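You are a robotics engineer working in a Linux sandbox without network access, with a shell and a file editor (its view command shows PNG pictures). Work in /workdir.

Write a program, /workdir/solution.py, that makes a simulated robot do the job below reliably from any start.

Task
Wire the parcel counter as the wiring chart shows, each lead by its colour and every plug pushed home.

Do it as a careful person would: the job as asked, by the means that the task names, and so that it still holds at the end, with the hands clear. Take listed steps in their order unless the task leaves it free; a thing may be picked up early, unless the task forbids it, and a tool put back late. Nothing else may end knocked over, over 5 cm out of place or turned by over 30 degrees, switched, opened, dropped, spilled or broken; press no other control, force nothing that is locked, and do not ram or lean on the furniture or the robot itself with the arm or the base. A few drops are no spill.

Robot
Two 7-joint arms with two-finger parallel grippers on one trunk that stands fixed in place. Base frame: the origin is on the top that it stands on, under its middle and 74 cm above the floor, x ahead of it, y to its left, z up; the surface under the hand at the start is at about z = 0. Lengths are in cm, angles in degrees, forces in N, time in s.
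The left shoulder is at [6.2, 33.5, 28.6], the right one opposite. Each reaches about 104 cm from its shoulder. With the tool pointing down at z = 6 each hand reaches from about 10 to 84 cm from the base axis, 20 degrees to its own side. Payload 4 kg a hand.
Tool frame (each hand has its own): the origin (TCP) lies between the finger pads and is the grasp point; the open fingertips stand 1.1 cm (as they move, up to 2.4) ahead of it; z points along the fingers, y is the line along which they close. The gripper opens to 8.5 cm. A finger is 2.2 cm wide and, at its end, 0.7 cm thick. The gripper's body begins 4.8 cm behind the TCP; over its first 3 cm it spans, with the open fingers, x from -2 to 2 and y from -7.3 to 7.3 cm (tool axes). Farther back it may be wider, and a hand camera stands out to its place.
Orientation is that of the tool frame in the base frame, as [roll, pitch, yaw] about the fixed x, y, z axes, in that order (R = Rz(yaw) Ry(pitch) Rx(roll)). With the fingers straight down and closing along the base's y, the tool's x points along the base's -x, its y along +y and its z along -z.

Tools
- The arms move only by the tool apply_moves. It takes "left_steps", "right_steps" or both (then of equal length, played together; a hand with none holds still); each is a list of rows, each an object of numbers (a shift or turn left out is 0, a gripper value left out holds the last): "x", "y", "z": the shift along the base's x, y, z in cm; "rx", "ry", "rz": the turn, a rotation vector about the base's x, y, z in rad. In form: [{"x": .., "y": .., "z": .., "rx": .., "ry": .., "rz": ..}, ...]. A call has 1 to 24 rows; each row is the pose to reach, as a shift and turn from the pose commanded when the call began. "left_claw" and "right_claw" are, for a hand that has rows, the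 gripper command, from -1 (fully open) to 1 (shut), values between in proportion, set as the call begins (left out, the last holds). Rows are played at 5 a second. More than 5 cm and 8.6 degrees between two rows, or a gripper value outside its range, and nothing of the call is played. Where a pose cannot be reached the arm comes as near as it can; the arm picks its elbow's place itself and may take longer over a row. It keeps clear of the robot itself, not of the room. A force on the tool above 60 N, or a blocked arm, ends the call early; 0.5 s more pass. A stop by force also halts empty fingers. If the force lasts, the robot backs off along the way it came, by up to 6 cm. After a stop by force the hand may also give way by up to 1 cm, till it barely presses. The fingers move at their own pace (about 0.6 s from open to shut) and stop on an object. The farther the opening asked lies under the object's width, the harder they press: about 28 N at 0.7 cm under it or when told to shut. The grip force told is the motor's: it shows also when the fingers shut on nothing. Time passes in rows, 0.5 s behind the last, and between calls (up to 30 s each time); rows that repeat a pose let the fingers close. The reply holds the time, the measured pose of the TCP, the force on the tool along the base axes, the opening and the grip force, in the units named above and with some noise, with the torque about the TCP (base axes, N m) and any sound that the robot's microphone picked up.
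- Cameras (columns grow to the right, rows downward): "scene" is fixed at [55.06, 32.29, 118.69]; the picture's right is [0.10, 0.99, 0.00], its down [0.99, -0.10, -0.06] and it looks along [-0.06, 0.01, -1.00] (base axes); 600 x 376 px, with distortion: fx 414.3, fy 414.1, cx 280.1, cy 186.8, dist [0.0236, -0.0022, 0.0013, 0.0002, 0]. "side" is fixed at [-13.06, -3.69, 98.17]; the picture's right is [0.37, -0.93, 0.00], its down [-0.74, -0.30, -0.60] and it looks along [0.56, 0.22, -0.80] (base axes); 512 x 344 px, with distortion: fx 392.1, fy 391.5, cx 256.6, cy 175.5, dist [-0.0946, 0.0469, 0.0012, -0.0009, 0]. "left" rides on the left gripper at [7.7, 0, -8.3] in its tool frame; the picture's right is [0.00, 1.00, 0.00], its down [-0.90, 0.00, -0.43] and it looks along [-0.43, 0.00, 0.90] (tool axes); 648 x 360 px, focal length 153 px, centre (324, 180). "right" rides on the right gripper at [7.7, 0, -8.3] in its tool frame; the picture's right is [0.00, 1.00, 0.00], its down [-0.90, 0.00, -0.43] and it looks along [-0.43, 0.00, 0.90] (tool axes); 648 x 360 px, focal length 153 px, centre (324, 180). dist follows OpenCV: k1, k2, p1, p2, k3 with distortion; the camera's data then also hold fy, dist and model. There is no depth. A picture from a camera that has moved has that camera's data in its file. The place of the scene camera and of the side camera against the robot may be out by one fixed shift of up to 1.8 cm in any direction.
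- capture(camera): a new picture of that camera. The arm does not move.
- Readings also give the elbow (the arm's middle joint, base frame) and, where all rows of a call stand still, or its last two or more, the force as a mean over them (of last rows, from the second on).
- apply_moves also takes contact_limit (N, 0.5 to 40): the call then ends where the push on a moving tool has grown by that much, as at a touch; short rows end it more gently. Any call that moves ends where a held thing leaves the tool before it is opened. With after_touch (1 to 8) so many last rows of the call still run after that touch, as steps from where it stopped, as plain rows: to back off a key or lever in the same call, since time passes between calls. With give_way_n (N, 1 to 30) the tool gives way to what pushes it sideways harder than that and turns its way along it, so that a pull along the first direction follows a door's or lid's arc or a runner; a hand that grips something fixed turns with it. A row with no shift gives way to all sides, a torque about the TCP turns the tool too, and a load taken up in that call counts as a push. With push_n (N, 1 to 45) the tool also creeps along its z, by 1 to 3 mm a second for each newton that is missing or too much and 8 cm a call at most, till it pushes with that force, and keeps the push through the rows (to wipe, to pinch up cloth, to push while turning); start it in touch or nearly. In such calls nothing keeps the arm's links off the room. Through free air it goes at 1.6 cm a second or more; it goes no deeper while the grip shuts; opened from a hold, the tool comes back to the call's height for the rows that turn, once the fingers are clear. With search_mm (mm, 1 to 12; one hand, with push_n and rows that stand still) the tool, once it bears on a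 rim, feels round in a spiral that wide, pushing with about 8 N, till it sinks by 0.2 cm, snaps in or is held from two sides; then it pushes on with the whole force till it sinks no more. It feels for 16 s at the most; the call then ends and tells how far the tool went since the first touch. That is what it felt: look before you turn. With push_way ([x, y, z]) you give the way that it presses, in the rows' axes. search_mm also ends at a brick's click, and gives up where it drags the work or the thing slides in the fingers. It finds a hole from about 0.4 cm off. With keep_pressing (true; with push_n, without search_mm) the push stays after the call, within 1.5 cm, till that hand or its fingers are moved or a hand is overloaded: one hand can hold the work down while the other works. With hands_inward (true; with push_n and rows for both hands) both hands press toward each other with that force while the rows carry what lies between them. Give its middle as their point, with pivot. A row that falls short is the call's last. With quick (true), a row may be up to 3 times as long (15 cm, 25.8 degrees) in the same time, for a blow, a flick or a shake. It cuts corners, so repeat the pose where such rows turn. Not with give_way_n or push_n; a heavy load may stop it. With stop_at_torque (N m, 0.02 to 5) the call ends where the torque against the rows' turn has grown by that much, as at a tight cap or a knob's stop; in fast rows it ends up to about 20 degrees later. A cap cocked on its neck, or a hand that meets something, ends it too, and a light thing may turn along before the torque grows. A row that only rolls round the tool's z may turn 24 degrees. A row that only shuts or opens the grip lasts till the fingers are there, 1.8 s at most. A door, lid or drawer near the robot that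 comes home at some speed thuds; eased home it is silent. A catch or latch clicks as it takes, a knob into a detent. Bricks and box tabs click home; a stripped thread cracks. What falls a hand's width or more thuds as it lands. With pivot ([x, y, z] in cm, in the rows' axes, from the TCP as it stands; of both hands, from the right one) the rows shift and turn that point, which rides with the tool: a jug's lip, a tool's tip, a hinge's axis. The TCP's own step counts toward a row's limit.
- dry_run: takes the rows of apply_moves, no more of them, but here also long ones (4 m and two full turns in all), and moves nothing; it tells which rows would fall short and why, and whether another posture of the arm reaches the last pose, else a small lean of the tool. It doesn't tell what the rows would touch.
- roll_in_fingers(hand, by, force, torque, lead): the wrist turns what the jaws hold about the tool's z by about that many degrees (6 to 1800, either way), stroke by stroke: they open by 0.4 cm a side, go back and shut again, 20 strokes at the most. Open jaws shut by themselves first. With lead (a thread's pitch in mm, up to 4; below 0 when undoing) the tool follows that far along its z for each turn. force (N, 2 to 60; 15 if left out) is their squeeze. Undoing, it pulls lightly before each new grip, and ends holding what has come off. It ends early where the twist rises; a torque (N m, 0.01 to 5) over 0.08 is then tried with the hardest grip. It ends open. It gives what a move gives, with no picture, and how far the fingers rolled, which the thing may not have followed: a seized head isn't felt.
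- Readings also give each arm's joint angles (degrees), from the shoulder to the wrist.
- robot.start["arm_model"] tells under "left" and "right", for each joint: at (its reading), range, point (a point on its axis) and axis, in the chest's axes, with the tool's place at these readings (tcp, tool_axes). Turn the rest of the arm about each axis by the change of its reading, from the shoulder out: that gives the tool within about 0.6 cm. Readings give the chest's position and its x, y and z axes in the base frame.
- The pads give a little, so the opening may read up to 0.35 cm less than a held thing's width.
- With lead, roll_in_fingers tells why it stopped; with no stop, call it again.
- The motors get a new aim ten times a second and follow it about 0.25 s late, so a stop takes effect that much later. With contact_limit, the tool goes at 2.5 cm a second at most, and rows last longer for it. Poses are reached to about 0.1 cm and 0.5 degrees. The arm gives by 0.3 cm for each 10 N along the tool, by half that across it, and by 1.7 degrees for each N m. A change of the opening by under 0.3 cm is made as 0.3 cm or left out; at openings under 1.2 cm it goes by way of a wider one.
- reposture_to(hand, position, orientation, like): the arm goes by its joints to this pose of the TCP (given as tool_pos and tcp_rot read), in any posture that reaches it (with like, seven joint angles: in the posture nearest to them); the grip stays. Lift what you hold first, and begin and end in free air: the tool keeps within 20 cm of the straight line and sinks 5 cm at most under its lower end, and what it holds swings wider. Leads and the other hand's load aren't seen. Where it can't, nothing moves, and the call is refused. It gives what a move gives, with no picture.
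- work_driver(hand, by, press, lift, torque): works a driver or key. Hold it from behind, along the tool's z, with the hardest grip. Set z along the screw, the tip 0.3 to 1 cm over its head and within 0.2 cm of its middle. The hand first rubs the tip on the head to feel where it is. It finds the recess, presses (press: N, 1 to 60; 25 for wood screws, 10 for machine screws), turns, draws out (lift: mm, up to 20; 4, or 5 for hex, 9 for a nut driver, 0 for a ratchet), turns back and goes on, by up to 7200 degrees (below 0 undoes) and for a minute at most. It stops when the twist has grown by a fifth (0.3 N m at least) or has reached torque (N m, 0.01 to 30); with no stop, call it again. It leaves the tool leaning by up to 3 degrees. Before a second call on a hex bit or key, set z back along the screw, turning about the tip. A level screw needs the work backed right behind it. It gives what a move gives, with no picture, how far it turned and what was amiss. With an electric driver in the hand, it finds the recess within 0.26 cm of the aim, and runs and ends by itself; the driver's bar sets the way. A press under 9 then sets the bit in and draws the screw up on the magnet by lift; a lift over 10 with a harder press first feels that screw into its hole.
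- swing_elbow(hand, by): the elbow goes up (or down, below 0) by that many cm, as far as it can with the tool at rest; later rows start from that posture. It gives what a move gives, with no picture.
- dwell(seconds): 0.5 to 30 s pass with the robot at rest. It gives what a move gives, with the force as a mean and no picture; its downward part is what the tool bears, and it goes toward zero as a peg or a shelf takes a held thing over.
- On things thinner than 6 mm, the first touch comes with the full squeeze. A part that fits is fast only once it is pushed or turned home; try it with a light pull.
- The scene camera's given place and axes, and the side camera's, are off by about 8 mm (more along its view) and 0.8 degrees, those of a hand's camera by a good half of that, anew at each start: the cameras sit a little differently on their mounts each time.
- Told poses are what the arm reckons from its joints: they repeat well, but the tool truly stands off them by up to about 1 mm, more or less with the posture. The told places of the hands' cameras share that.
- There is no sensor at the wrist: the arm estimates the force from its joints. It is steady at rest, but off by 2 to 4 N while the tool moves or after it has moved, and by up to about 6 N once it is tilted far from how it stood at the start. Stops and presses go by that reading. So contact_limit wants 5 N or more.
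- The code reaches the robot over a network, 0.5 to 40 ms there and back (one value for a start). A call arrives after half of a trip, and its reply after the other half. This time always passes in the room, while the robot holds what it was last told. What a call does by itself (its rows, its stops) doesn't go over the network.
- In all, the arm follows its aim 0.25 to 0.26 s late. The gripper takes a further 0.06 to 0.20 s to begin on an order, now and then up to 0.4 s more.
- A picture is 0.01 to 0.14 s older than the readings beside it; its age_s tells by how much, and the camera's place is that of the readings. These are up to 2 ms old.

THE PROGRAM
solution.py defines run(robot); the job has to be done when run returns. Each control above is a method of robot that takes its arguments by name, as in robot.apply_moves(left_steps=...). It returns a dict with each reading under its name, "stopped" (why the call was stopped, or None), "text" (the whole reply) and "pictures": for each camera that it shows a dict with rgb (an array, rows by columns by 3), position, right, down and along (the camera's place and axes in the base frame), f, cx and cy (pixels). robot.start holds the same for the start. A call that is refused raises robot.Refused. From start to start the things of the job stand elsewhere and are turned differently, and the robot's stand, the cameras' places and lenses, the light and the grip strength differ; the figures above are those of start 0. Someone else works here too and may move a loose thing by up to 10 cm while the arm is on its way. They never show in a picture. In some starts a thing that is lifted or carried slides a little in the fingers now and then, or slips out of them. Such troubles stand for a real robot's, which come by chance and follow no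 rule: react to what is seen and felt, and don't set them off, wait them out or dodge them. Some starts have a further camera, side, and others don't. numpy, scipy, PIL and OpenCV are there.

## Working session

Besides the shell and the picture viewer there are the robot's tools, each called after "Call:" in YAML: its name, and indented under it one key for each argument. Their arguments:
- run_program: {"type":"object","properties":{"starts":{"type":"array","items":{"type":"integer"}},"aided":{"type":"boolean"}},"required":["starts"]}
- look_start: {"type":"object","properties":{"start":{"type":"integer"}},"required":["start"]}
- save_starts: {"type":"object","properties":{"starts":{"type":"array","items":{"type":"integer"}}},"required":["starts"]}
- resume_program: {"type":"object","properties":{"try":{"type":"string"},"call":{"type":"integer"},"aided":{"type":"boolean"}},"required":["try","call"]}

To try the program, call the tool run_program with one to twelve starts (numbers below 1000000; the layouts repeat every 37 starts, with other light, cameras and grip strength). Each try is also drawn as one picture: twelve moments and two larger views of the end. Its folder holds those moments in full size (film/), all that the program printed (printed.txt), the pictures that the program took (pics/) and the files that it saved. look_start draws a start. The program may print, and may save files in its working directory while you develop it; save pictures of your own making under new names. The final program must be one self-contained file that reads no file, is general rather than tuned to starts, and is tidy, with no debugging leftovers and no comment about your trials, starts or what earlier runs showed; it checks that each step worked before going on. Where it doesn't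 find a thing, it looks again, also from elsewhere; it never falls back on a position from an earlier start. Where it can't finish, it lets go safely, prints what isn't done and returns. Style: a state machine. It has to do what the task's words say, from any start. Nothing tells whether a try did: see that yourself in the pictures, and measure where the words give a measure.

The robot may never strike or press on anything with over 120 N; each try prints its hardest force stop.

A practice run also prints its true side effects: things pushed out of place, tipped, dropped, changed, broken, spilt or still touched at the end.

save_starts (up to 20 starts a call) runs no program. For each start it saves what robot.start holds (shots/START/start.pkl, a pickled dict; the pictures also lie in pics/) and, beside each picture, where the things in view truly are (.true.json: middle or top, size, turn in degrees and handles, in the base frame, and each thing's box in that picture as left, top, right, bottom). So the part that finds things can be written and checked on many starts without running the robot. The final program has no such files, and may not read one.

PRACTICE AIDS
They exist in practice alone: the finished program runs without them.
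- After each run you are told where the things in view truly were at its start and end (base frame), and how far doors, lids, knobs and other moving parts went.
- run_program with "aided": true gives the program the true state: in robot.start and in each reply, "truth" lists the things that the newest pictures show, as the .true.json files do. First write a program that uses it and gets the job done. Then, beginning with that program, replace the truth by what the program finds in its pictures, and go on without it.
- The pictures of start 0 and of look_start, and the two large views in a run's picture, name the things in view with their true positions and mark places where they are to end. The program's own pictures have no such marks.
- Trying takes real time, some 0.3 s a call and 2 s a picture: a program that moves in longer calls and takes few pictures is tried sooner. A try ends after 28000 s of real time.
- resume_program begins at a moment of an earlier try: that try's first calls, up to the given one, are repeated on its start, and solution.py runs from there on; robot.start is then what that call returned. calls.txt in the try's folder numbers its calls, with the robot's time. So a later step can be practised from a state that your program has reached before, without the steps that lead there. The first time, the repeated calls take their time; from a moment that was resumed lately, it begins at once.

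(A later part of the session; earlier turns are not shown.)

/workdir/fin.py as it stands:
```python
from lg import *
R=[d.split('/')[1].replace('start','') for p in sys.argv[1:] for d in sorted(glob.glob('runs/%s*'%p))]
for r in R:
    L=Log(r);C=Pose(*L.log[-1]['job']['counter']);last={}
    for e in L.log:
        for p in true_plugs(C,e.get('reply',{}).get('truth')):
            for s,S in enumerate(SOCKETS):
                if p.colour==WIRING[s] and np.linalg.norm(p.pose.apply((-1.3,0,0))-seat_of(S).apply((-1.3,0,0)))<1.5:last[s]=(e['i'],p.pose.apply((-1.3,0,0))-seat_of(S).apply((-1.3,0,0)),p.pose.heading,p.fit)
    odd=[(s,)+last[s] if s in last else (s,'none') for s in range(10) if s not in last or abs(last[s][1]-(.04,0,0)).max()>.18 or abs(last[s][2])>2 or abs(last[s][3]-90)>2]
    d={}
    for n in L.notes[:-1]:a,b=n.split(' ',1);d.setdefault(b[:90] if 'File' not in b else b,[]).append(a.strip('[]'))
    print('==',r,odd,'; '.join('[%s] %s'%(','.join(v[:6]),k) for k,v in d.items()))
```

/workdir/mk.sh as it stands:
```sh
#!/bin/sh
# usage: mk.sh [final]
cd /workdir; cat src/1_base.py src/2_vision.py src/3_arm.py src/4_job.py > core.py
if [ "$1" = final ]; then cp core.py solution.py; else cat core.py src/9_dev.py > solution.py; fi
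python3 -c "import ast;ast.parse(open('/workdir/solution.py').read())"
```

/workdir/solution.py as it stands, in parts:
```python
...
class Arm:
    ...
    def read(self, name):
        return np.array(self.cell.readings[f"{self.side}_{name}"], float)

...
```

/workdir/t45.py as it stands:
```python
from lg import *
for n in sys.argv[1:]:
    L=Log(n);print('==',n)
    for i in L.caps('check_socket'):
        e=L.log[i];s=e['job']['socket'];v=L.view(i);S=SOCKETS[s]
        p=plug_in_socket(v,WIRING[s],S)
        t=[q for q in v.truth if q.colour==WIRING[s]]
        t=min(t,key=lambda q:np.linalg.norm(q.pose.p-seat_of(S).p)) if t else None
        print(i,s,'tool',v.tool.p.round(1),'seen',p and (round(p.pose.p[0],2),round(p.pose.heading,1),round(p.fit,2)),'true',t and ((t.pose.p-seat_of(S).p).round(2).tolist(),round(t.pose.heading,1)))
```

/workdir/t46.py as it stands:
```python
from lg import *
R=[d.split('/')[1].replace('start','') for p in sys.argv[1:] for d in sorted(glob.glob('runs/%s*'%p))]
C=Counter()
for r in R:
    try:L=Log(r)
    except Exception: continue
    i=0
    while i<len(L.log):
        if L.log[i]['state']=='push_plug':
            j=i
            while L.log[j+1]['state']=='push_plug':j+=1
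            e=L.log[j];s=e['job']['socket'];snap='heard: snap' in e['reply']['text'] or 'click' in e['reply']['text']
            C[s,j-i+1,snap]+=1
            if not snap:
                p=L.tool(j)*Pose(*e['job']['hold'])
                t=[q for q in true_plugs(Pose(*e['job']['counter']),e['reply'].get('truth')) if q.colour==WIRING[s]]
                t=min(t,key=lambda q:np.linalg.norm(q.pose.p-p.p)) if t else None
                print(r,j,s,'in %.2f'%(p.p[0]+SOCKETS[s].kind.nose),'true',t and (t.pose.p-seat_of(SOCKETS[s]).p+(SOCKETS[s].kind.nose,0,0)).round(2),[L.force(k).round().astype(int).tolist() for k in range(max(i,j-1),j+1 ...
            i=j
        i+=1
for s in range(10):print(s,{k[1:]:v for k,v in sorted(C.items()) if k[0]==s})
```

Call:
run_program:
  starts: [2147,2148,2150,2153,2154,2156,2160,2162,2163,2168,2171,2175]
  aided: true

```text
start 2147: the program ran to its end; ended at 311 s after 294 calls; force stops 0; side effects: none; picture: runs/032_start2147/film.png
truly, at the start (base frame, cm): yellow lead middle [67.8, 63.7, 0.3]; yellow plug middle [78.6, 63.1, 0.6], turned -108.0 degrees; yellow plug middle [76.9, 57.8, 0.6], turned -108.0 degrees; red lead middle [53.4, 52.7, 0.3]; red plug middle [63.9, 51.3, 0.7], turned -109.0 degrees; red plug middle [62.2, 46.1, 0.7], turned -115.0 degrees; green lead middle [45.1, 40.5, 0.3]; green plug middle [55.4, 41.6, 0.6], turned -98.0 degrees; green plug middle [55.4, 36.8, 0.6], turned -103.0 degrees; blue lead middle [31.8, 31.3, 0.3]; blue plug middle [42.6, 29.0, 0.7], turned -116.0 degrees; blue plug middle [40.1, 24.0, 0.7], turned -116.0 degrees; orange lead middle [18.9, 20.8, 0.3]; orange plug middle [26.5, 12.9, 0.7], turned -151.0 degrees; orange plug middle [21.6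, 10.2, 0.7], turned -151.0 degrees
truly, at the end (base frame, cm): yellow lead middle [64.3, 49.2, 1.4]; yellow plug middle [79.3, 50.8, 3.0], turned -135.0 degrees; yellow plug middle [62.9, 34.4, 3.0], turned -135.0 degrees; red lead middle [59.0, 44.5, 1.3]; red plug middle [73.2, 44.6, 3.0], turned -135.0 degrees; red plug middle [59.2, 30.7, 3.0], turned -135.0 degrees; green lead middle [55.4, 40.8, 1.3]; green plug middle [69.2, 40.7, 3.0], turned -135.0 degrees; green plug middle [55.6, 27.1, 3.0], turned -135.0 degrees; blue lead middle [41.0, 27.1, 1.3]; blue plug middle [52.0, 23.2, 3.0], turned -135.0 degrees; blue plug middle [45.3, 16.5, 3.0], turned -135.0 degrees; orange lead middle [29.8, 16.0, 1.3]; orange plug middle [40.8, 12.0, 3.0], turned -135.0 degrees; orange plug middle [33.5, 4.7, 3.0], turned -135.0 degrees
1 notes; [294] Every plug is home. (824 s real)

start 2148: the program ran to its end; ended at 509 s after 418 calls; force stops 0; side effects: none; picture: runs/032_start2148/film.png
truly, at the start (base frame, cm): yellow lead middle [51.9, 62.8, 0.3]; yellow plug middle [62.4, 60.0, 0.6], turned -120.0 degrees; yellow plug middle [59.6, 55.1, 0.6], turned -120.0 degrees; red lead middle [59.0, 55.1, 0.3]; red plug middle [69.9, 51.5, 0.7], turned -122.0 degrees; red plug middle [66.9, 46.8, 0.7], turned -122.0 degrees; green lead middle [45.5, 36.9, 0.3]; green plug middle [56.0, 34.3, 0.6], turned -119.0 degrees; green plug middle [53.3, 29.4, 0.6], turned -119.0 degrees; blue lead middle [27.4, 26.9, 0.4]; blue plug middle [38.2, 24.8, 0.7], turned -116.0 degrees; blue plug middle [35.8, 19.8, 0.7], turned -116.0 degrees; orange lead middle [19.1, 26.2, 0.3]; orange plug middle [26.8, 18.4, 0.7], turned -150.0 degrees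; orange plug middle [21.9, 15.6, 0.7], turned -150.0 degrees
truly, at the end (base frame, cm): yellow lead middle [64.4, 49.2, 1.3]; yellow plug middle [79.3, 50.8, 3.0], turned -135.0 degrees; yellow plug middle [62.9, 34.4, 3.1], turned -135.0 degrees; red lead middle [59.1, 45.3, 1.4]; red plug middle [73.2, 44.6, 3.0], turned -135.0 degrees; red plug middle [59.2, 30.7, 3.0], turned -135.0 degrees; green lead middle [55.1, 40.6, 1.2]; green plug middle [69.2, 40.7, 3.0], turned -135.0 degrees; green plug middle [55.6, 27.1, 3.0], turned -135.0 degrees; blue lead middle [41.3, 27.5, 1.3]; blue plug middle [52.0, 23.2, 3.0], turned -135.0 degrees; blue plug middle [45.3, 16.5, 3.0], turned -135.0 degrees; orange lead middle [29.6, 15.8, 1.3]; orange plug middle [40.8, 12.0, 3.0], turned -135.0 degrees; orange plug middle [33.5, 4.7, 3.0], turned -135.0 degrees
7 notes; [418] Every plug is home. (1161 s real)

start 2150: the program ran to its end; ended at 357 s after 314 calls; force stops 0; side effects: none; picture: runs/032_start2150/film.png
truly, at the start (base frame, cm): yellow lead middle [58.2, 65.8, 0.3]; yellow plug middle [68.4, 62.2, 0.6], turned -124.0 degrees; yellow plug middle [65.2, 57.6, 0.6], turned -124.0 degrees; red lead middle [57.3, 49.0, 0.3]; red plug middle [65.9, 42.3, 0.7], turned -143.0 degrees; red plug middle [61.4, 39.0, 0.7], turned -143.0 degrees; green lead middle [48.0, 40.1, 0.3]; green plug middle [57.4, 34.8, 0.6], turned -135.0 degrees; green plug middle [53.5, 30.8, 0.6], turned -134.0 degrees; blue lead middle [34.9, 39.0, 0.3]; blue plug middle [41.4, 30.2, 0.7], turned -158.0 degrees; blue plug middle [36.2, 28.1, 0.7], turned -158.0 degrees; orange lead middle [22.2, 16.4, 0.3]; orange plug middle [32.2, 11.8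, 0.7], turned -130.0 degrees; orange plug middle [28.6, 7.5, 0.7], turned -130.0 degrees
truly, at the end (base frame, cm): yellow lead middle [64.2, 49.2, 1.5]; yellow plug middle [79.3, 50.8, 3.0], turned -135.0 degrees; yellow plug middle [62.9, 34.4, 3.0], turned -135.0 degrees; red lead middle [59.3, 44.9, 1.2]; red plug middle [73.2, 44.6, 3.0], turned -135.0 degrees; red plug middle [59.2, 30.7, 3.0], turned -135.0 degrees; green lead middle [55.3, 40.8, 1.4]; green plug middle [69.2, 40.7, 3.0], turned -135.0 degrees; green plug middle [55.6, 27.1, 3.0], turned -136.0 degrees; blue lead middle [40.9, 27.1, 1.3]; blue plug middle [52.0, 23.2, 3.0], turned -135.0 degrees; blue plug middle [45.3, 16.5, 3.0], turned -135.0 degrees; orange lead middle [29.8, 16.0, 1.3]; orange plug middle [40.8, 12.0, 3.0], turned -135.0 degrees; orange plug middle [33.5, 4.7, 3.0], turned -135.0 degrees
1 notes; [314] Every plug is home. (873 s real)

start 2153: the program ran to its end; ended at 350 s after 319 calls; force stops 0; side effects: none; picture: runs/032_start2153/film.png
truly, at the start (base frame, cm): yellow lead middle [71.3, 62.1, 0.3]; yellow plug middle [81.6, 58.6, 0.6], turned -124.0 degrees; yellow plug middle [78.4, 53.9, 0.6], turned -124.0 degrees; red lead middle [59.5, 54.9, 0.3]; red plug middle [69.2, 50.1, 0.7], turned -131.0 degrees; red plug middle [65.5, 45.9, 0.7], turned -131.0 degrees; green lead middle [44.4, 38.8, 0.4]; green plug middle [53.3, 32.6, 0.6], turned -142.0 degrees; green plug middle [48.9, 29.1, 0.6], turned -140.0 degrees; blue lead middle [39.2, 31.5, 0.3]; blue plug middle [47.1, 23.8, 0.7], turned -149.0 degrees; blue plug middle [42.3, 20.9, 0.7], turned -149.0 degrees; orange lead middle [20.0, 17.4, 0.3]; orange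 plug middle [27.3, 9.3, 0.7], turned -153.0 degrees; orange plug middle [22.3, 6.7, 0.7], turned -153.0 degrees
truly, at the end (base frame, cm): yellow lead middle [64.3, 49.2, 1.4]; yellow plug middle [79.3, 50.8, 3.0], turned -135.0 degrees; yellow plug middle [62.9, 34.4, 3.0], turned -135.0 degrees; red lead middle [59.1, 44.6, 1.2]; red plug middle [73.2, 44.6, 3.0], turned -135.0 degrees; red plug middle [59.2, 30.7, 3.0], turned -135.0 degrees; green lead middle [55.5, 41.1, 1.5]; green plug middle [69.2, 40.7, 3.0], turned -135.0 degrees; green plug middle [55.6, 27.1, 3.0], turned -135.0 degrees; blue lead middle [41.0, 27.2, 1.3]; blue plug middle [52.0, 23.2, 3.0], turned -135.0 degrees; blue plug middle [45.3, 16.5, 3.0], turned -135.0 degrees; orange lead middle [29.8, 16.0, 1.3]; orange plug middle [40.8, 12.0, 3.0], turned -135.0 degrees; orange plug middle [33.5, 4.7, 3.0], turned -135.0 degrees
2 notes; [319] Every plug is home. (941 s real)

start 2154: the program ran to its end; ended at 361 s after 345 calls; force stops 0; side effects: none; picture: runs/032_start2154/film.png
truly, at the start (base frame, cm): yellow lead middle [61.5, 64.3, 0.3]; yellow plug middle [71.9, 61.2, 0.6], turned -122.0 degrees; yellow plug middle [68.9, 56.4, 0.6], turned -122.0 degrees; red lead middle [50.3, 46.2, 0.3]; red plug middle [61.1, 45.1, 0.7], turned -112.0 degrees; red plug middle [59.1, 39.9, 0.7], turned -110.0 degrees; green lead middle [48.0, 41.6, 0.4]; green plug middle [57.4, 36.1, 0.6], turned -135.0 degrees; green plug middle [53.3, 32.1, 0.6], turned -134.0 degrees; blue lead middle [36.3, 26.0, 0.3]; blue plug middle [40.6, 15.9, 0.7], turned -172.0 degrees; blue plug middle [35.1, 15.0, 0.7], turned -171.0 degrees; orange lead middle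 [12.5, 20.0, 0.3]; orange plug middle [21.5, 13.6, 0.7], turned -140.0 degrees; orange plug middle [17.2, 10.1, 0.7], turned -140.0 degrees
truly, at the end (base frame, cm): yellow lead middle [60.7, 45.6, 1.4]; yellow plug middle [75.8, 47.3, 3.0], turned -135.0 degrees; yellow plug middle [59.4, 30.9, 2.9], turned -135.0 degrees; red lead middle [55.6, 41.0, 1.2]; red plug middle [69.6, 41.1, 3.0], turned -135.0 degrees; red plug middle [55.7, 27.2, 3.0], turned -135.0 degrees; green lead middle [51.8, 37.3, 1.4]; green plug middle [65.7, 37.2, 3.0], turned -135.0 degrees; green plug middle [52.0, 23.5, 3.0], turned -135.0 degrees; blue lead middle [37.8, 24.0, 1.3]; blue plug middle [48.5, 19.7, 3.0], turned -135.0 degrees; blue plug middle [41.8, 13.0, 3.0], turned -135.0 degrees; orange lead middle [26.3, 12.5, 1.3]; orange plug middle [37.2, 8.5, 3.0], turned -135.0 degrees; orange plug middle [30.0, 1.2, 3.0], turned -135.0 degrees
2 notes; [345] Every plug is home. (816 s real)

start 2156: the program ran to its end; ended at 438 s after 355 calls; force stops 0; side effects: none; picture: runs/032_start2156/film.png
truly, at the start (base frame, cm): yellow lead middle [55.5, 51.0, 0.3]; yellow plug middle [65.8, 47.8, 0.6], turned -122.0 degrees; yellow plug middle [62.8, 43.0, 0.6], turned -122.0 degrees; red lead middle [50.3, 43.9, 0.4]; red plug middle [58.2, 36.5, 0.7], turned -149.0 degrees; red plug middle [53.5, 33.6, 0.7], turned -148.0 degrees; green lead middle [33.1, 30.0, 0.3]; green plug middle [43.3, 26.4, 0.6], turned -124.0 degrees; green plug middle [40.2, 21.7, 0.6], turned -124.0 degrees; blue lead middle [23.5, 14.5, 0.3]; blue plug middle [33.5, 10.1, 0.7], turned -129.0 degrees; blue plug middle [30.0, 5.7, 0.7], turned -128.0 degrees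; orange lead middle [9.2, 8.8, 0.3]; orange plug middle [20.2, 8.2, 0.7], turned -108.0 degrees; orange plug middle [18.5, 2.9, 0.7], turned -108.0 degrees
truly, at the end (base frame, cm): yellow lead middle [57.1, 42.0, 1.2]; yellow plug middle [72.2, 43.7, 3.0], turned -135.0 degrees; yellow plug middle [55.8, 27.4, 3.0], turned -136.0 degrees; red lead middle [52.3, 37.8, 1.3]; red plug middle [66.1, 37.6, 3.0], turned -135.0 degrees; red plug middle [52.2, 23.6, 3.0], turned -135.0 degrees; green lead middle [48.8, 34.4, 1.4]; green plug middle [62.1, 33.6, 3.0], turned -135.0 degrees; green plug middle [48.5, 20.0, 3.0], turned -135.0 degrees; blue lead middle [40.1, 21.1, 2.5]; blue plug middle [44.9, 16.2, 3.0], turned -135.0 degrees; blue plug middle [38.2, 9.5, 3.0], turned -136.0 degrees; orange lead middle [22.5, 8.6, 1.3]; orange plug middle [33.7, 4.9, 3.0], turned -135.0 degrees; orange plug middle [26.4, -2.4, 3.0], turned -135.0 degrees
5 notes; [355] Every plug is home. (1034 s real)

start 2160: the program ran to its end; ended at 341 s after 298 calls; force stops 0; side effects: none; picture: runs/032_start2160/film.png
truly, at the start (base frame, cm): yellow lead middle [65.0, 63.0, 0.3]; yellow plug middle [72.4, 55.1, 0.6], turned -152.0 degrees; yellow plug middle [67.5, 52.5, 0.6], turned -152.0 degrees; red lead middle [51.7, 40.8, 0.3]; red plug middle [62.6, 41.6, 0.7], turned -101.0 degrees; red plug middle [61.5, 36.1, 0.7], turned -101.0 degrees; green lead middle [37.6, 37.4, 0.3]; green plug middle [47.7, 33.4, 0.6], turned -127.0 degrees; green plug middle [44.3, 28.9, 0.6], turned -126.0 degrees; blue lead middle [30.1, 22.9, 0.3]; blue plug middle [39.4, 17.1, 0.7], turned -136.0 degrees; blue plug middle [35.4, 13.2, 0.7],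 turned -136.0 degrees; orange lead middle [20.1, 9.7, 0.3]; orange plug middle [25.3, 0.0, 0.7], turned -167.0 degrees; orange plug middle [19.8, -1.3, 0.7], turned -167.0 degrees
truly, at the end (base frame, cm): yellow lead middle [57.2, 42.1, 1.5]; yellow plug middle [72.2, 43.8, 3.0], turned -135.0 degrees; yellow plug middle [55.8, 27.3, 3.0], turned -135.0 degrees; red lead middle [52.3, 37.7, 1.2]; red plug middle [66.1, 37.6, 3.0], turned -135.0 degrees; red plug middle [52.2, 23.6, 3.0], turned -135.0 degrees; green lead middle [48.2, 33.7, 1.3]; green plug middle [62.1, 33.6, 3.0], turned -135.0 degrees; green plug middle [48.5, 20.0, 3.0], turned -135.0 degrees; blue lead middle [33.9, 20.1, 1.3]; blue plug middle [44.9, 16.1, 3.0], turned -135.0 degrees; blue plug middle [38.2, 9.5, 3.0], turned -135.0 degrees; orange lead middle [22.8, 8.9, 1.3]; orange plug middle [33.7, 4.9, 3.0], turned -135.0 degrees; orange plug middle [26.4, -2.4, 3.0], turned -135.0 degrees
2 notes; [298] Every plug is home. (910 s real)

start 2162: the program ran to its end; ended at 318 s after 294 calls; force stops 0; side effects: none; picture: runs/032_start2162/film.png
truly, at the start (base frame, cm): yellow lead middle [59.1, 66.4, 0.3]; yellow plug middle [69.0, 61.8, 0.6], turned -130.0 degrees; yellow plug middle [65.4, 57.5, 0.6], turned -130.0 degrees; red lead middle [59.4, 53.3, 0.3]; red plug middle [68.6, 45.7, 0.7], turned -142.0 degrees; red plug middle [62.3, 44.2, 0.7], turned -140.0 degrees; green lead middle [51.4, 44.8, 0.4]; green plug middle [60.8, 39.7, 0.6], turned -134.0 degrees; green plug middle [57.0, 35.6, 0.6], turned -133.0 degrees; blue lead middle [28.3, 31.3, 0.3]; blue plug middle [39.3, 31.3, 0.7], turned -104.0 degrees; blue plug middle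 [37.9, 25.9, 0.7], turned -104.0 degrees; orange lead middle [19.7, 14.6, 0.3]; orange plug middle [30.2, 11.5, 0.7], turned -121.0 degrees; orange plug middle [27.3, 6.7, 0.7], turned -121.0 degrees
truly, at the end (base frame, cm): yellow lead middle [64.2, 49.2, 1.4]; yellow plug middle [79.3, 50.8, 3.0], turned -135.0 degrees; yellow plug middle [62.9, 34.4, 2.9], turned -135.0 degrees; red lead middle [59.1, 44.6, 1.2]; red plug middle [73.2, 44.6, 3.0], turned -135.0 degrees; red plug middle [59.2, 30.7, 3.0], turned -135.0 degrees; green lead middle [55.4, 40.9, 1.4]; green plug middle [69.2, 40.7, 3.0], turned -135.0 degrees; green plug middle [55.6, 27.1, 3.0], turned -135.0 degrees; blue lead middle [41.0, 27.1, 1.3]; blue plug middle [52.0, 23.2, 3.0], turned -135.0 degrees; blue plug middle [45.3, 16.5, 3.0], turned -135.0 degrees; orange lead middle [29.8, 16.0, 1.3]; orange plug middle [40.8, 12.0, 3.0], turned -135.0 degrees; orange plug middle [33.5, 4.7, 3.0], turned -135.0 degrees
1 notes; [294] Every plug is home. (752 s real)

start 2163: the program ran to its end; ended at 491 s after 445 calls; force stops 0; side effects: none; picture: runs/032_start2163/film.png
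truly, at the start (base frame, cm): yellow lead middle [63.6, 55.0, 0.3]; yellow plug middle [74.2, 52.6, 0.6], turned -118.0 degrees; yellow plug middle [71.6, 47.6, 0.6], turned -118.0 degrees; red lead middle [47.3, 50.3, 0.3]; red plug middle [58.5, 48.5, 0.7], turned -117.0 degrees; red plug middle [55.0, 43.0, 0.7], turned -113.0 degrees; green lead middle [43.7, 39.7, 0.4]; green plug middle [50.3, 30.7, 0.6], turned -155.0 degrees; green plug middle [45.4, 29.4, 0.6], turned -157.0 degrees; blue lead middle [30.0, 23.0, 0.3]; blue plug middle [39.5, 17.6, 0.7], turned -135.0 degrees; blue plug middle [35.7, 13.5, 0.7], turned -135.0 degrees; orange lead middle [24.7, 17.7, 0.4]; orange plug middle [29.5, 7.8, 0.7], turned -168.0 degrees; orange plug middle [24.0, 6.7, 0.7], turned -168.0 degrees
truly, at the end (base frame, cm): yellow lead middle [60.9, 45.8, 1.4]; yellow plug middle [75.8, 47.3, 3.0], turned -135.0 degrees; yellow plug middle [59.4, 30.9, 3.0], turned -135.0 degrees; red lead middle [55.1, 39.1, 1.1]; red plug middle [69.6, 41.1, 3.0], turned -135.0 degrees; red plug middle [55.7, 27.2, 3.1], turned -135.0 degrees; green lead middle [51.5, 37.2, 1.4]; green plug middle [65.6, 37.2, 3.1], turned -135.0 degrees; green plug middle [52.0, 23.5, 3.0], turned -135.0 degrees; blue lead middle [36.9, 22.6, 1.3]; blue plug middle [48.5, 19.7, 3.0], turned -135.0 degrees; blue plug middle [41.8, 13.0, 3.0], turned -135.0 degrees; orange lead middle [26.8, 12.7, 1.3]; orange plug middle [37.2, 8.4, 3.0], turned -135.0 degrees; orange plug middle [29.9, 1.2, 3.0], turned -135.0 degrees
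10 notes; [445] Every plug is home. (998 s real)

start 2168: the program ran to its end; ended at 359 s after 302 calls; force stops 0; side effects: none; picture: runs/032_start2168/film.png
truly, at the start (base frame, cm): yellow lead middle [54.7, 62.3, 0.3]; yellow plug middle [65.5, 62.4, 0.6], turned -105.0 degrees; yellow plug middle [64.1, 56.9, 0.6], turned -105.0 degrees; red lead middle [57.9, 51.1, 0.3]; red plug middle [66.4, 43.8, 0.7], turned -162.0 degrees; red plug middle [61.1, 42.0, 0.7], turned -162.0 degrees; green lead middle [41.5, 38.1, 0.8]; green plug middle [52.7, 36.2, 0.6], turned -113.0 degrees; green plug middle [50.5, 31.0, 0.6], turned -113.0 degrees; blue lead middle [32.8, 38.6, 0.3]; blue plug middle [42.4, 33.3, 0.7], turned -133.0 degrees; blue plug middle [38.6, 29.2, 0.7], turned -133.0 degrees; orange lead middle [19.3, 18.1, 0.3]; orange plug middle [26.3, 9.7, 0.7], turned -155.0 degrees; orange plug middle [21.2, 7.3, 0.7], turned -155.0 degrees
truly, at the end (base frame, cm): yellow lead middle [60.6, 45.6, 1.6]; yellow plug middle [75.8, 47.3, 3.0], turned -135.0 degrees; yellow plug middle [59.4, 30.9, 3.0], turned -135.0 degrees; red lead middle [54.9, 40.1, 1.4]; red plug middle [69.6, 41.1, 3.0], turned -135.0 degrees; red plug middle [55.7, 27.2, 3.0], turned -135.0 degrees; green lead middle [51.4, 37.6, 1.7]; green plug middle [65.7, 37.2, 3.0], turned -135.0 degrees; green plug middle [52.0, 23.5, 3.0], turned -135.0 degrees; blue lead middle [37.4, 23.6, 1.3]; blue plug middle [48.5, 19.7, 3.0], turned -135.0 degrees; blue plug middle [41.8, 13.0, 3.0], turned -135.0 degrees; orange lead middle [26.3, 12.4, 1.3]; orange plug middle [37.2, 8.5, 3.0], turned -135.0 degrees; orange plug middle [29.9, 1.2, 3.0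], turned -135.0 degrees
1 notes; [302] Every plug is home. (908 s real)

start 2171: the program ran to its end; ended at 323 s after 290 calls; force stops 0; side effects: none; picture: runs/032_start2171/film.png
truly, at the start (base frame, cm): yellow lead middle [67.2, 62.2, 0.4]; yellow plug middle [77.9, 60.8, 0.6], turned -112.0 degrees; yellow plug middle [75.8, 55.6, 0.6], turned -112.0 degrees; red lead middle [60.8, 55.0, 0.4]; red plug middle [64.6, 44.9, 0.7], turned -174.0 degrees; red plug middle [59.1, 44.4, 0.7], turned -175.0 degrees; green lead middle [52.1, 42.4, 0.3]; green plug middle [62.5, 37.9, 0.6], turned -135.0 degrees; green plug middle [58.5, 33.9, 0.6], turned -135.0 degrees; blue lead middle [36.9, 30.8, 0.3]; blue plug middle [43.0, 21.6, 0.7], turned -161.0 degrees; blue plug middle [37.7, 19.8, 0.7], turned -161.0 degrees; orange lead middle [16.5, 14.0, 0.3]; orange plug middle [26.7, 10.0, 0.7], turned -126.0 degrees; orange plug middle [23.4, 5.5, 0.7], turned -126.0 degrees
truly, at the end (base frame, cm): yellow lead middle [64.6, 48.7, 1.9]; yellow plug middle [79.3, 50.8, 3.0], turned -135.0 degrees; yellow plug middle [62.9, 34.4, 3.0], turned -135.0 degrees; red lead middle [58.3, 41.8, 1.4]; red plug middle [73.1, 44.6, 3.0], turned -134.0 degrees; red plug middle [59.2, 30.7, 3.0], turned -135.0 degrees; green lead middle [54.7, 40.2, 1.1]; green plug middle [69.2, 40.7, 3.0], turned -135.0 degrees; green plug middle [55.6, 27.1, 3.0], turned -136.0 degrees; blue lead middle [41.4, 27.5, 1.3]; blue plug middle [52.0, 23.2, 3.0], turned -135.0 degrees; blue plug middle [45.3, 16.5, 3.0], turned -135.0 degrees; orange lead middle [29.8, 16.0, 1.3]; orange plug middle [40.8, 12.0, 3.0], turned -135.0 degrees; orange plug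 middle [33.5, 4.7, 3.0], turned -135.0 degrees
1 notes; [290] Every plug is home. (748 s real)

start 2175: the program ran to its end; ended at 446 s after 379 calls; force stops 0; side effects: none; picture: runs/032_start2175/film.png
truly, at the start (base frame, cm): yellow lead middle [62.4, 67.9, 0.3]; yellow plug middle [70.8, 61.0, 0.6], turned -144.0 degrees; yellow plug middle [66.2, 57.8, 0.6], turned -144.0 degrees; red lead middle [55.6, 56.5, 0.3]; red plug middle [64.7, 50.5, 0.7], turned -138.0 degrees; red plug middle [60.5, 46.8, 0.7], turned -138.0 degrees; green lead middle [43.7, 43.0, 0.3]; green plug middle [50.0, 34.2, 0.6], turned -159.0 degrees; green plug middle [44.7, 32.2, 0.6], turned -159.0 degrees; blue lead middle [31.9, 27.9, 0.3]; blue plug middle [42.4, 24.7, 0.7], turned -122.0 degrees; blue plug middle [39.5, 20.0, 0.7], turned -122.0 degrees; orange lead middle [23.4, 29.9, 0.4]; orange plug middle [29.4, 20.7, 0.7], turned -162.0 degrees; orange plug middle [24.0, 19.0, 0.7], turned -162.0 degrees
truly, at the end (base frame, cm): yellow lead middle [64.1, 49.1, 1.5]; yellow plug middle [79.3, 50.8, 3.1], turned -135.0 degrees; yellow plug middle [62.9, 34.4, 3.0], turned -135.0 degrees; red lead middle [59.3, 44.8, 1.2]; red plug middle [73.2, 44.6, 3.0], turned -135.0 degrees; red plug middle [59.2, 30.7, 3.0], turned -135.0 degrees; green lead middle [55.9, 41.5, 1.4]; green plug middle [69.2, 40.7, 3.0], turned -135.0 degrees; green plug middle [55.5, 27.1, 3.0], turned -135.0 degrees; blue lead middle [41.0, 27.0, 1.4]; blue plug middle [52.0, 23.3, 3.1], turned -136.0 degrees; blue plug middle [45.3, 16.5, 3.0], turned -135.0 degrees; orange lead middle [29.4, 15.6, 1.3]; orange plug middle [40.8, 12.0, 3.0], turned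 -135.0 degrees; orange plug middle [33.5, 4.7, 3.0], turned -135.0 degrees
5 notes; [379] Every plug is home. (1104 s real)
```

```bash
cd /workdir; sed -i 's/abs(last\[s\]\[1\]).max()>.16/abs(last[s][1]-(.04,0,0)).max()>.18/' fin.py; python3 fin.py 032 | sed 's/np.float64//g; s/array//g' | cut -c1-900; python3 t46.py 032
```

```text
== 032_2147 [] 
== 032_2148 [(5, 417, ([0.06, 0.2 , 0.  ]), (0.13349554249816353), 90)] [130] ~shift_plug 7 aside; [272,351,367] No snap at terminal SCALE.; [341,357] The plug of terminal SCALE is not home.
== 032_2150 [] 
== 032_2153 [] [150] ~shift_plug 5 aside
== 032_2154 [] [154] ~shift_plug 9 
== 032_2156 [] [92] ~shift_plug 7 aside; [190] ~shift_plug 5 aside; [205] ~shift_plug 6 ; [280] ~shift_plug 5 
== 032_2160 [] [183] ~shift_plug 2 aside
== 032_2162 [] 
== 032_2163 [(2, 444, ([ 0.02, -0.03,  0.1 ]), (-0.17592745488674333), 87), (4, 444, ([-0.01, -0.  ,  0.1 ]), (-0.17592745488674333), 87)] [227] ~shift_plug 4 ; [248,263] No snap at terminal POWER.; [254,269] The plug of terminal POWER is not home.; [342,357] The plug of printer DATA is not home.; [351,368] No snap at printer DATA.
== 032_2168 [] 
== 032_2171 [] 
== 032_2175 [] [124] ~shift_plug 8 ; [197] ~shift_plug 5 aside; [292] ~shift_plug 5 ; [339] No snap at scale DATA.
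032_2148 271 3 in -0.28 true [ 0.13 -0.23  0.  ] [[-7, 1, -1], [-25, -3, 5]]  aim_ draw_back
032_2148 350 3 in 0.98 true [0.93 0.13 0.  ] [[-26, -5, 5], [2, 0, -1]] S grip let_go
032_2148 366 3 in 0.98 true [0.93 0.15 0.1 ] [[-25, -4, 6], [1, 1, 0]] S grip let_go
032_2163 247 4 in 0.50 true [ 0.5  -0.05  0.3 ] [[-21, -2, 10], [-28, -1, 8]]  aim_ let_go
032_2163 262 4 in 0.95 true [0.85 0.02 0.2 ] [[-24, -1, 7], [0, 1, 0]] S grip let_go
032_2163 350 2 in 0.89 true [0.99 0.06 0.  ] [[-20, -3, 7], [-26, -3, 7]]  grip let_go
032_2163 367 2 in 0.96 true [ 0.92 -0.03  0.2 ] [[-28, -5, 6], [-34, -4, 6]]  grip let_go
032_2175 338 0 in 0.15 true [ 0.16 -0.15 -0.2 ] [[-2, 1, 0], [-2, 1, -1]]  aim_ draw_back
0 {(2, False): 1, (2, True): 1, (3, True): 11}
1 {(2, True): 11, (3, True): 1}
2 {(2, True): 5, (3, False): 1, (3, True): 7, (4, False): 1}
3 {(2, False): 1, (2, True): 11, (3, True): 1, (4, False): 2}
4 {(1, True): 1, (2, True): 11, (3, False): 2}
5 {(2, True): 11, (3, True): 1}
6 {(2, True): 12}
7 {(2, True): 12}
8 {(2, True): 12}
9 {(2, True): 12}
```

```bash
cd /workdir && python3 t45.py 032_2163 032_2148 | sed 's/np.float64//g' | grep -e ' [234] tool' -e ==; python3 - <<'E'
import cv2
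im=cv2.imread('/workdir/runs/032_start2171/film.png');print(im.shape)
h=im.shape[0];cv2.imwrite('/workdir/v/a.png',im[int(h*.55):])
E
```

```text
== 032_2163
215 2 tool [-2.2 16.6 10.8] seen ((0.05), (-0.1), (1.0)) true ([0.09, 0.04, 0.0], (-0.2))
250 4 tool [-2.8  2.5 10.8] seen ((-0.46), (-0.2), (1.0)) true ([-0.57, -0.0, 0.2], (-0.2))
253 4 tool [-4.4  2.5  9.1] seen ((-0.43), (-1.0), (1.0)) true ([-0.57, -0.0, 0.2], (-0.2))
265 4 tool [-2.3  2.6 10.2] seen ((-0.17), (0.0), (1.0)) true ([-0.15, -0.01, 0.1], (-0.2))
268 4 tool [-4.4  2.6  9. ] seen ((-0.09), (-0.5), (1.0)) true ([-0.15, -0.01, 0.1], (-0.2))
278 4 tool [-2.3  2.6 10.3] seen ((0.07), (0.3), (1.0)) true ([-0.01, -0.01, 0.1], (-0.2))
297 3 tool [-2.4  7.9 10.5] seen ((0.08), (-0.5), (0.82)) true ([0.06, 0.03, 0.0], (-0.2))
338 2 tool [-2.  16.7 10.5] seen ((-0.36), (4.9), (1.0)) true ([-0.27, -0.06, -0.1], (4.8))
341 2 tool [-4.4 16.6  9.1] seen ((-0.4), (4.5), (1.0)) true ([-0.27, -0.06, -0.1], (4.8))
353 2 tool [-2.1 16.8 10.6] seen ((0.02), (-0.2), (1.0)) true ([0.09, 0.04, 0.0], (-0.2))
356 2 tool [-4.4 16.8  8.9] seen ((0.06), (0.6), (1.0)) true ([0.09, 0.04, 0.0], (-0.2))
371 2 tool [-1.7 16.8 10.4] seen ((0.03), (0.0), (1.0)) true ([0.02, -0.03, 0.1], (-0.2))
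374 3 tool [-2.   7.7 10.5] seen ((0.06), (-0.7), (0.85)) true ([0.06, 0.03, 0.0], (-0.2))
377 4 tool [-1.9  2.6 10.5] seen ((0.07), (-0.1), (1.0)) true ([-0.01, -0.01, 0.1], (-0.2))
430 4 tool [-1.9  2.7 10.4] seen ((0.06), (0.1), (1.0)) true ([-0.01, -0.01, 0.1], (-0.2))
433 3 tool [-1.9  7.8 10.5] seen ((0.06), (-0.9), (0.88)) true ([0.06, 0.03, 0.0], (-0.2))
436 2 tool [-1.9 16.7 10.5] seen ((0.04), (-0.2), (1.0)) true ([0.02, -0.03, 0.1], (-0.2))
== 032_2148
224 2 tool [-2.4 16.8 10.6] seen ((-0.04), (-0.6), (0.96)) true ([0.01, 0.14, 0.0], (0.1))
249 4 tool [-2.4  2.7 10.6] seen ((0.06), (1.3), (0.84)) true ([-0.01, 0.09, 0.0], (0.1))
284 3 tool [-1.9  7.9 10.5] seen ((-0.03), (0.5), (0.67)) true ([-0.04, 0.06, 0.0], (0.1))
334 2 tool [-1.9 16.7 10.4] seen ((-0.07), (-0.4), (0.97)) true ([0.01, 0.14, 0.0], (0.1))
337 3 tool [-1.9  7.8 10.4] seen ((-0.02), (-2.9), (0.61)) true ([-0.04, 0.13, 0.0], (-2.9))
340 3 tool [-4.4  7.8  9. ] seen ((-0.01), (-1.8), (0.58)) true ([-0.04, 0.13, 0.0], (-2.9))
353 3 tool [-2.1  7.8 10.1] seen ((0.05), (-0.2), (0.68)) true ([0.03, 0.13, 0.0], (0.1))
356 3 tool [-4.4  7.8  9. ] seen ((0.09), (1.6), (0.66)) true ([0.03, 0.13, 0.0], (0.1))
369 3 tool [-2.   7.9 10.3] seen ((0.06), (0.1), (0.61)) true ([0.03, 0.13, 0.1], (0.1))
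372 4 tool [-1.9  2.6 10.4] seen ((0.03), (-1.4), (0.93)) true ([-0.01, 0.09, 0.0], (0.1))
403 4 tool [-1.9  2.6 10.4] seen ((0.05), (0.3), (0.91)) true ([-0.01, 0.09, 0.0], (0.1))
406 3 tool [-1.9  7.8 10.4] seen ((0.07), (-0.3), (0.63)) true ([0.03, 0.13, 0.1], (0.1))
409 2 tool [-1.9 16.8 10.4] seen ((-0.07), (-0.8), (0.97)) true ([0.01, 0.14, 0.0], (0.1))
(1000, 1280, 3)
```

View /workdir/v/a.png

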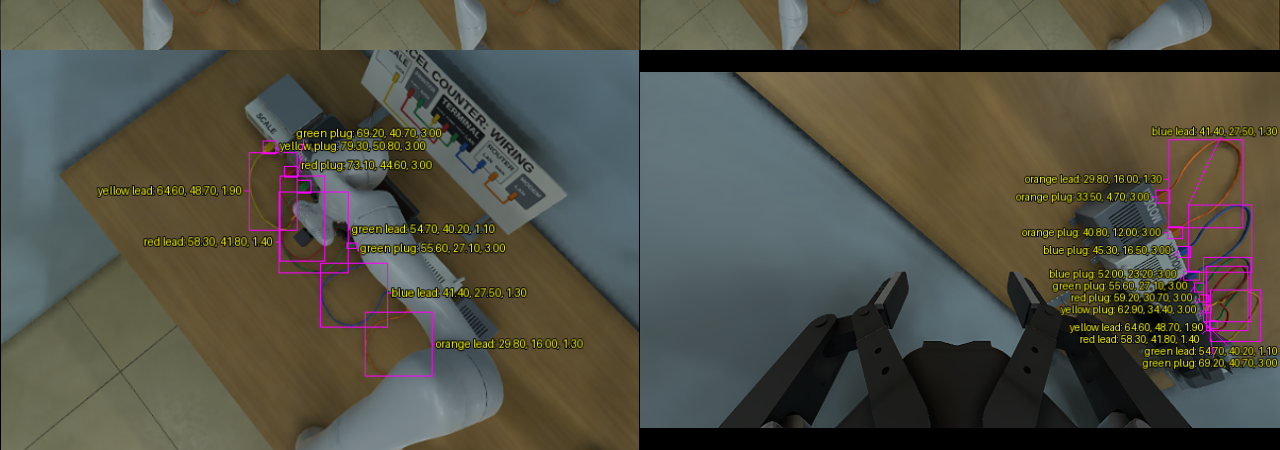

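```bash
cd /workdir && ./mk.sh final && awk 'length>120{print FILENAME": "FNR}' solution.py; python3 -m pyflakes solution.py 2>&1 | head; python3 - <<'E'
import re,ast
s=open('/workdir/solution.py').read()
t=ast.parse(s)
names=[n.name for n in ast.walk(t) if isinstance(n,(ast.FunctionDef,ast.ClassDef))]+[x.id for n in t.body if isinstance(n,ast.Assign) for x in n.targets if isinstance(x,ast.Name)]
print([n for n in names if len(re.findall(r'\b'+n+r'\b',s))<2])
print(re.findall(r'.*(?:truth|open\(|pickle|trial|debug|earlier run).*',s))
print(len(s.splitlines()), re.findall(r'\n{4,}',s))
E
sed -n 1,214p src/2_vision.py
```

```text
python3.13: No module named pyflakes
['__mul__']
[]
1680 []
# ---------------------------------------------------------------- pictures

def chroma(rgb):
    """Red against green and yellow against blue, as shares of the brightness."""
    r, g, b = np.moveaxis(np.asarray(rgb, np.float32) + 4, -1, 0)
    return np.stack([r - g, (r + g) / 2 - b], -1) / (r + g + b)[..., None]


def told_camera(picture):
    axes = np.column_stack([picture["right"], picture["down"], picture["along"]])
    return Pose(picture["position"], Rotation.from_matrix(axes).as_matrix())


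def values_at(image, pixels):
    return map_coordinates(image, [pixels[..., 1], pixels[..., 0]], order=1)


class View:
    """A picture with its camera's pose and, for a hand's camera, the tool's pose and opening."""

    def __init__(self, picture, camera, tool=None, gap=FULL_GAP):
        self.rgb = np.asarray(picture["rgb"], np.float32)
        self.camera, self.tool, self.gap = camera, tool, gap
        self.focal = np.array([picture["f"], picture.get("fy", picture["f"])])
        self.centre = np.array([picture["cx"], picture["cy"]]) - 0.5
        self.distortion = picture.get("dist")
        self.shares = {}

    def project(self, points):
        local = (np.asarray(points, float) - self.camera.p) @ self.camera.R
        flat = local[..., :2] / np.maximum(local[..., 2:], 1e-3)
        if self.distortion is not None:
            r2 = np.minimum((flat ** 2).sum(-1, keepdims=True), 1.5)
            flat = flat * (1 + self.distortion[0] * r2 + self.distortion[1] * r2 ** 2)
        return flat * self.focal + self.centre

    def sight_lines(self, points):
        """Unit directions to the points, in the camera's axes."""
        local = (points - self.camera.p) @ self.camera.R
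        return local / np.linalg.norm(local, axis=-1, keepdims=True)

    def rectify(self, image, grid):
        """What the image shows at a two-dimensional grid of points."""
        pixels = np.clip(self.project(grid), -9, 9999).astype(np.float32)
        return cv2.remap(np.asarray(image, np.float32), pixels, None, cv2.INTER_LINEAR)

    def blank(self, image, corners):
        """Set to 0 what the convex body with these corners covers in the image."""
        pixels = np.clip(self.project(corners.reshape(-1, 3)), -9999, 9999).round().astype(np.int32)
        cv2.fillConvexPoly(image, cv2.convexHull(pixels), 0)

    def unhidden(self, margin=0.3):
        """1 where the picture shows the room and 0 where it shows the gripper."""
        mask = np.ones(self.rgb.shape[:2], np.float32)
        if self.tool is None:
            return mask
        half, tip = self.gap / 2, FINGERTIP - 1.3 * (self.gap / FULL_GAP) ** 2
        parts = [lattice((-2.2, 2.2 + margin), (-7.5, 7.5), (-4.6 + margin, -7.5))]
        for side in (1, -1):
            xs = (-PAD_HALF - margin, PAD_HALF + margin)
            inner = side * (half - margin)
            parts.append(lattice(xs, (inner, side * (half + 1.0 + margin)), (tip + margin, tip - 4)))
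            parts.append(lattice(np.multiply(xs, 1.4), (inner, side * (half + 3.5)), (tip - 3.8, -7)))
        for corners in parts:
            self.blank(mask, self.tool.apply(corners))
        return mask

    def share(self, colour):
        """For each pixel, how much of this colour it has rather than any other, from 0 to 1."""
        if not self.shares:
            some = self.rgb[::3, ::3].reshape(-1, 3)
            red, yellow = chroma(some).T
            desk = some[(yellow > 0.1) & (red > 0) & (red < 0.25)]
            gain = WOOD / np.maximum(np.median(desk, 0), 1) if len(desk) > 200 else np.ones(3)
            tints = chroma(cv2.GaussianBlur(self.rgb, (0, 0), 0.6) * gain)
            for name, tint in TINTS.items():
                ways = [(other, np.subtract(tint, other)) for other in TINTS.values() if other != tint]
                parts = [(tints - other) @ (way / (way @ way)) for other, way in ways]
                self.shares[name] = np.clip(np.min(parts, 0), 0, 1).astype(np.float32)
        return self.shares[colour]

    def leads(self, colours=LEAD_TINTS):
        """Over 1 where the picture shows a lead of one of these colours."""
        return np.max([self.share(colour) / CABLE_SHARES[colour] for colour in colours], 0)

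    def hidden_by_others(self, colour):
        """1 on and right beside the leads that do not have this colour."""
        return cv2.dilate((self.leads(set(LEAD_TINTS) - {colour}) > 1.4).astype(np.float32), np.ones((5, 5)))


# ---------------------------------------------------------------- finding the counter

def shade_maps(rgb):
    """How well each pixel passes for wood, or for a white, grey or black casing."""
    r, g, b = np.moveaxis(cv2.GaussianBlur(rgb, (0, 0), 1) + 2, -1, 0)
    warmth, redness, light = np.log(r / b), np.log(r / g), np.log(r + g + b)
    wood = ramp(warmth, 0.25, 0.5) * ramp(redness, 0, 0.12) * ramp(redness, 0.7, 0.5)
    light -= np.median(light[wood > 0.5] if (wood > 0.5).any() else light)
    plain = ramp(warmth, 0.35, 0.15)
    return {"wood": wood, "white": plain * ramp(light, 0.1, 0.5), "black": plain * ramp(light, -0.2, -0.6),
            "grey": plain * ramp(light, -0.7, -0.4) * ramp(light, 0.6, 0.3)}


def find_counter(views):
    """The counter's rough pose in the views' frame, by its pattern of shades; None if unclear."""
    span = np.arange(-150, 151)
    shades = [shade_maps(view.rgb) for view in views]
    masks = [view.unhidden() for view in views]
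    plans = {}
    for shade, height in {patch[:2] for patch in DEVICES + BARE_DESK}:
        grid = lattice(span, span, height)
        votes = sum(view.rectify(maps[shade] * mask, grid) for view, maps, mask in zip(views, shades, masks))
        voters = sum(view.rectify(mask, grid) for view, mask in zip(views, masks))
        plans[shade, height] = (votes + 0.05) / (voters + 0.3)
    weights = np.array([1.0] * len(DEVICES) + [0.5] * len(BARE_DESK))
    found = []
    for heading in range(-180, 180, 2):
        grid = level(0, 0, 0, heading).apply(lattice(span, span, 0))
        cells = (grid[..., 1::-1] - span[0]).astype(np.float32)
        rotated = {key: cv2.remap(plan, cells, None, cv2.INTER_LINEAR) for key, plan in plans.items()}
        score = 0
        for (shade, height, x0, x1, y0, y1), weight in zip(DEVICES + BARE_DESK, weights / weights.sum()):
            mean = cv2.blur(rotated[shade, height], (y1 - y0 + 1, x1 - x0 + 1), anchor=(0, 0))
            score = score + weight * np.log(np.roll(mean, (-x0, -y0), (0, 1)) + 0.05)
        found.append((np.exp(score.max()), heading, grid.reshape(-1, 3)[score.argmax()]))
    best, heading, place = max(found, key=lambda entry: entry[0])
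    rival = max(score for score, other, _ in found if abs((other - heading + 180) % 360 - 180) > 25)
    return level(*place, heading) if best > max(0.5, 1.15 * rival) else None


def matched_sight_lines(views, y):
    """Spots of the desk and the devices' tops found in two views: [(i, j, lines in i, lines in j)]."""
    cell, patch, matches = 0.1, (21, 21), []
    for height, near, far in ((0.3, -30, 0), (5.7, -2, 14)):
        grid = lattice(np.arange(near, far, cell), np.arange(y - 32, y + 32, cell), height)
        images, masks = [], []
        for view in views:
            seen = (view.rectify(view.unhidden(1.2), grid) > 0.99).astype(np.float32)
            light = view.rectify(np.log(view.rgb.mean(2) + 8), grid)
            around = cv2.GaussianBlur(light * seen, (0, 0), 5) / (cv2.GaussianBlur(seen, (0, 0), 5) + 1e-3)
            detail = (cv2.GaussianBlur(light, (0, 0), 1) - around) * seen
            images.append(np.clip(128 + 150 * detail, 0, 255).astype(np.uint8))
            masks.append(cv2.erode(seen.astype(np.uint8), np.ones((25, 25)), borderValue=0))
        for i in range(1, len(views)):
            spots = cv2.goodFeaturesToTrack(images[i], 120, 0.03, 10, mask=masks[i], blockSize=11)
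            for j in range(0 if spots is None else i):
                twins, tracked, _ = cv2.calcOpticalFlowPyrLK(images[i], images[j], spots, None,
                                                             winSize=patch, maxLevel=2)
                usable = (tracked[:, 0] > 0) & (values_at(masks[j], twins[:, 0]) > 0)
                pairs = [(a, b) for a, b in zip(spots[usable, 0].tolist(), twins[usable, 0].tolist())
                         if cv2.matchTemplate(cv2.getRectSubPix(images[i], patch, a),
                                              cv2.getRectSubPix(images[j], patch, b),
                                              cv2.TM_CCOEFF_NORMED)[0, 0] > 0.9]
                if pairs:
                    points = grid[0, 0] + cell * np.array(pairs) @ [[0, 1, 0], [1, 0, 0]]
                    matches.append((i, j, views[i].sight_lines(points[:, 0]), views[j].sight_lines(points[:, 1])))
    return matches


def mount_error(views, y):
    """The shift and turn of a hand's camera that makes its views agree; None if they tell too little."""
    matches = matched_sight_lines(views, y)
    if not matches:
        return None

    def misses(numbers):
        cameras = [view.camera * small_pose(numbers) for view in views]
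        parts = []
        for i, j, lines_i, lines_j in matches:
            a, b = lines_i @ cameras[i].R.T, lines_j @ cameras[j].R.T
            base = cameras[j].p - cameras[i].p
            across_a, across_b = np.cross(base, a), np.cross(base, b)
            parts.append((across_a * b).sum(1) / np.sqrt((across_a ** 2 + across_b ** 2).sum(1) + 1e-6))
        return views[0].focal[0] * np.concatenate(parts)

    numbers = np.zeros(6)
    for tolerance in (3, 1, 0.3):
        numbers = least_squares(misses, numbers, loss="cauchy", f_scale=tolerance,
                                x_scale=[1, 1, 1, 0.03, 0.03, 0.03]).x
    agreeing = np.abs(misses(numbers)) < 0.7
    sound = agreeing.sum() > 120 and agreeing.mean() > 0.6 and np.linalg.norm(numbers[:3]) < 2.5
    return small_pose(numbers) if sound else None


class SocketMatch:
    """How much the devices' front looks like one socket, in one view, around its expected place."""
    CELL = 0.05

    def __init__(self, view, socket, reach):
        self.view, self.socket = view, socket
        width, height = socket.kind.hole
        half_y, half_z = round((width / 2 + 0.35) / self.CELL), round((height / 2 + 0.3) / self.CELL)
        y, z = np.mgrid[-half_y:half_y + 1, -half_z:half_z + 1] * self.CELL
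        outside = (np.hypot(y, z) - width / 2 if socket.kind.round
                   else np.maximum(abs(y) - width / 2, abs(z) - height / 2))
        pattern = -1 / (1 + np.exp(outside / 0.04))
        if socket.rimmed:
            pattern = 0.45 * pattern + np.exp(-0.5 * ((outside - 0.06) / 0.075) ** 2)
        self.cells = round(reach / self.CELL)
        grid = seat_of(socket).p + self.CELL * lattice(0, np.arange(-self.cells - half_y, self.cells + half_y + 1),
                                                       np.arange(-self.cells - half_z, self.cells + half_z + 1))
        front = view.rectify(np.sqrt(view.rgb.mean(2)), grid)
        seen = view.rectify(view.unhidden(), grid)[half_y:-half_y, half_z:-half_z]
        self.scores = cv2.matchTemplate(front, pattern.astype(np.float32), cv2.TM_CCOEFF_NORMED) * seen

    def at(self, points):
        """The score of the socket being at each of these points."""
        eye = self.view.camera.p
        on_front = eye + (points - eye) * (eye[0] / (eye[0] - points[..., :1]))
        cells = (on_front - seat_of(self.socket).p) / self.CELL + self.cells
        return values_at(self.scores, cells[..., :0:-1])

    def best_near(self, point, reach):
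        """The best matching point that lies beside, over or under this one, and its score."""
```

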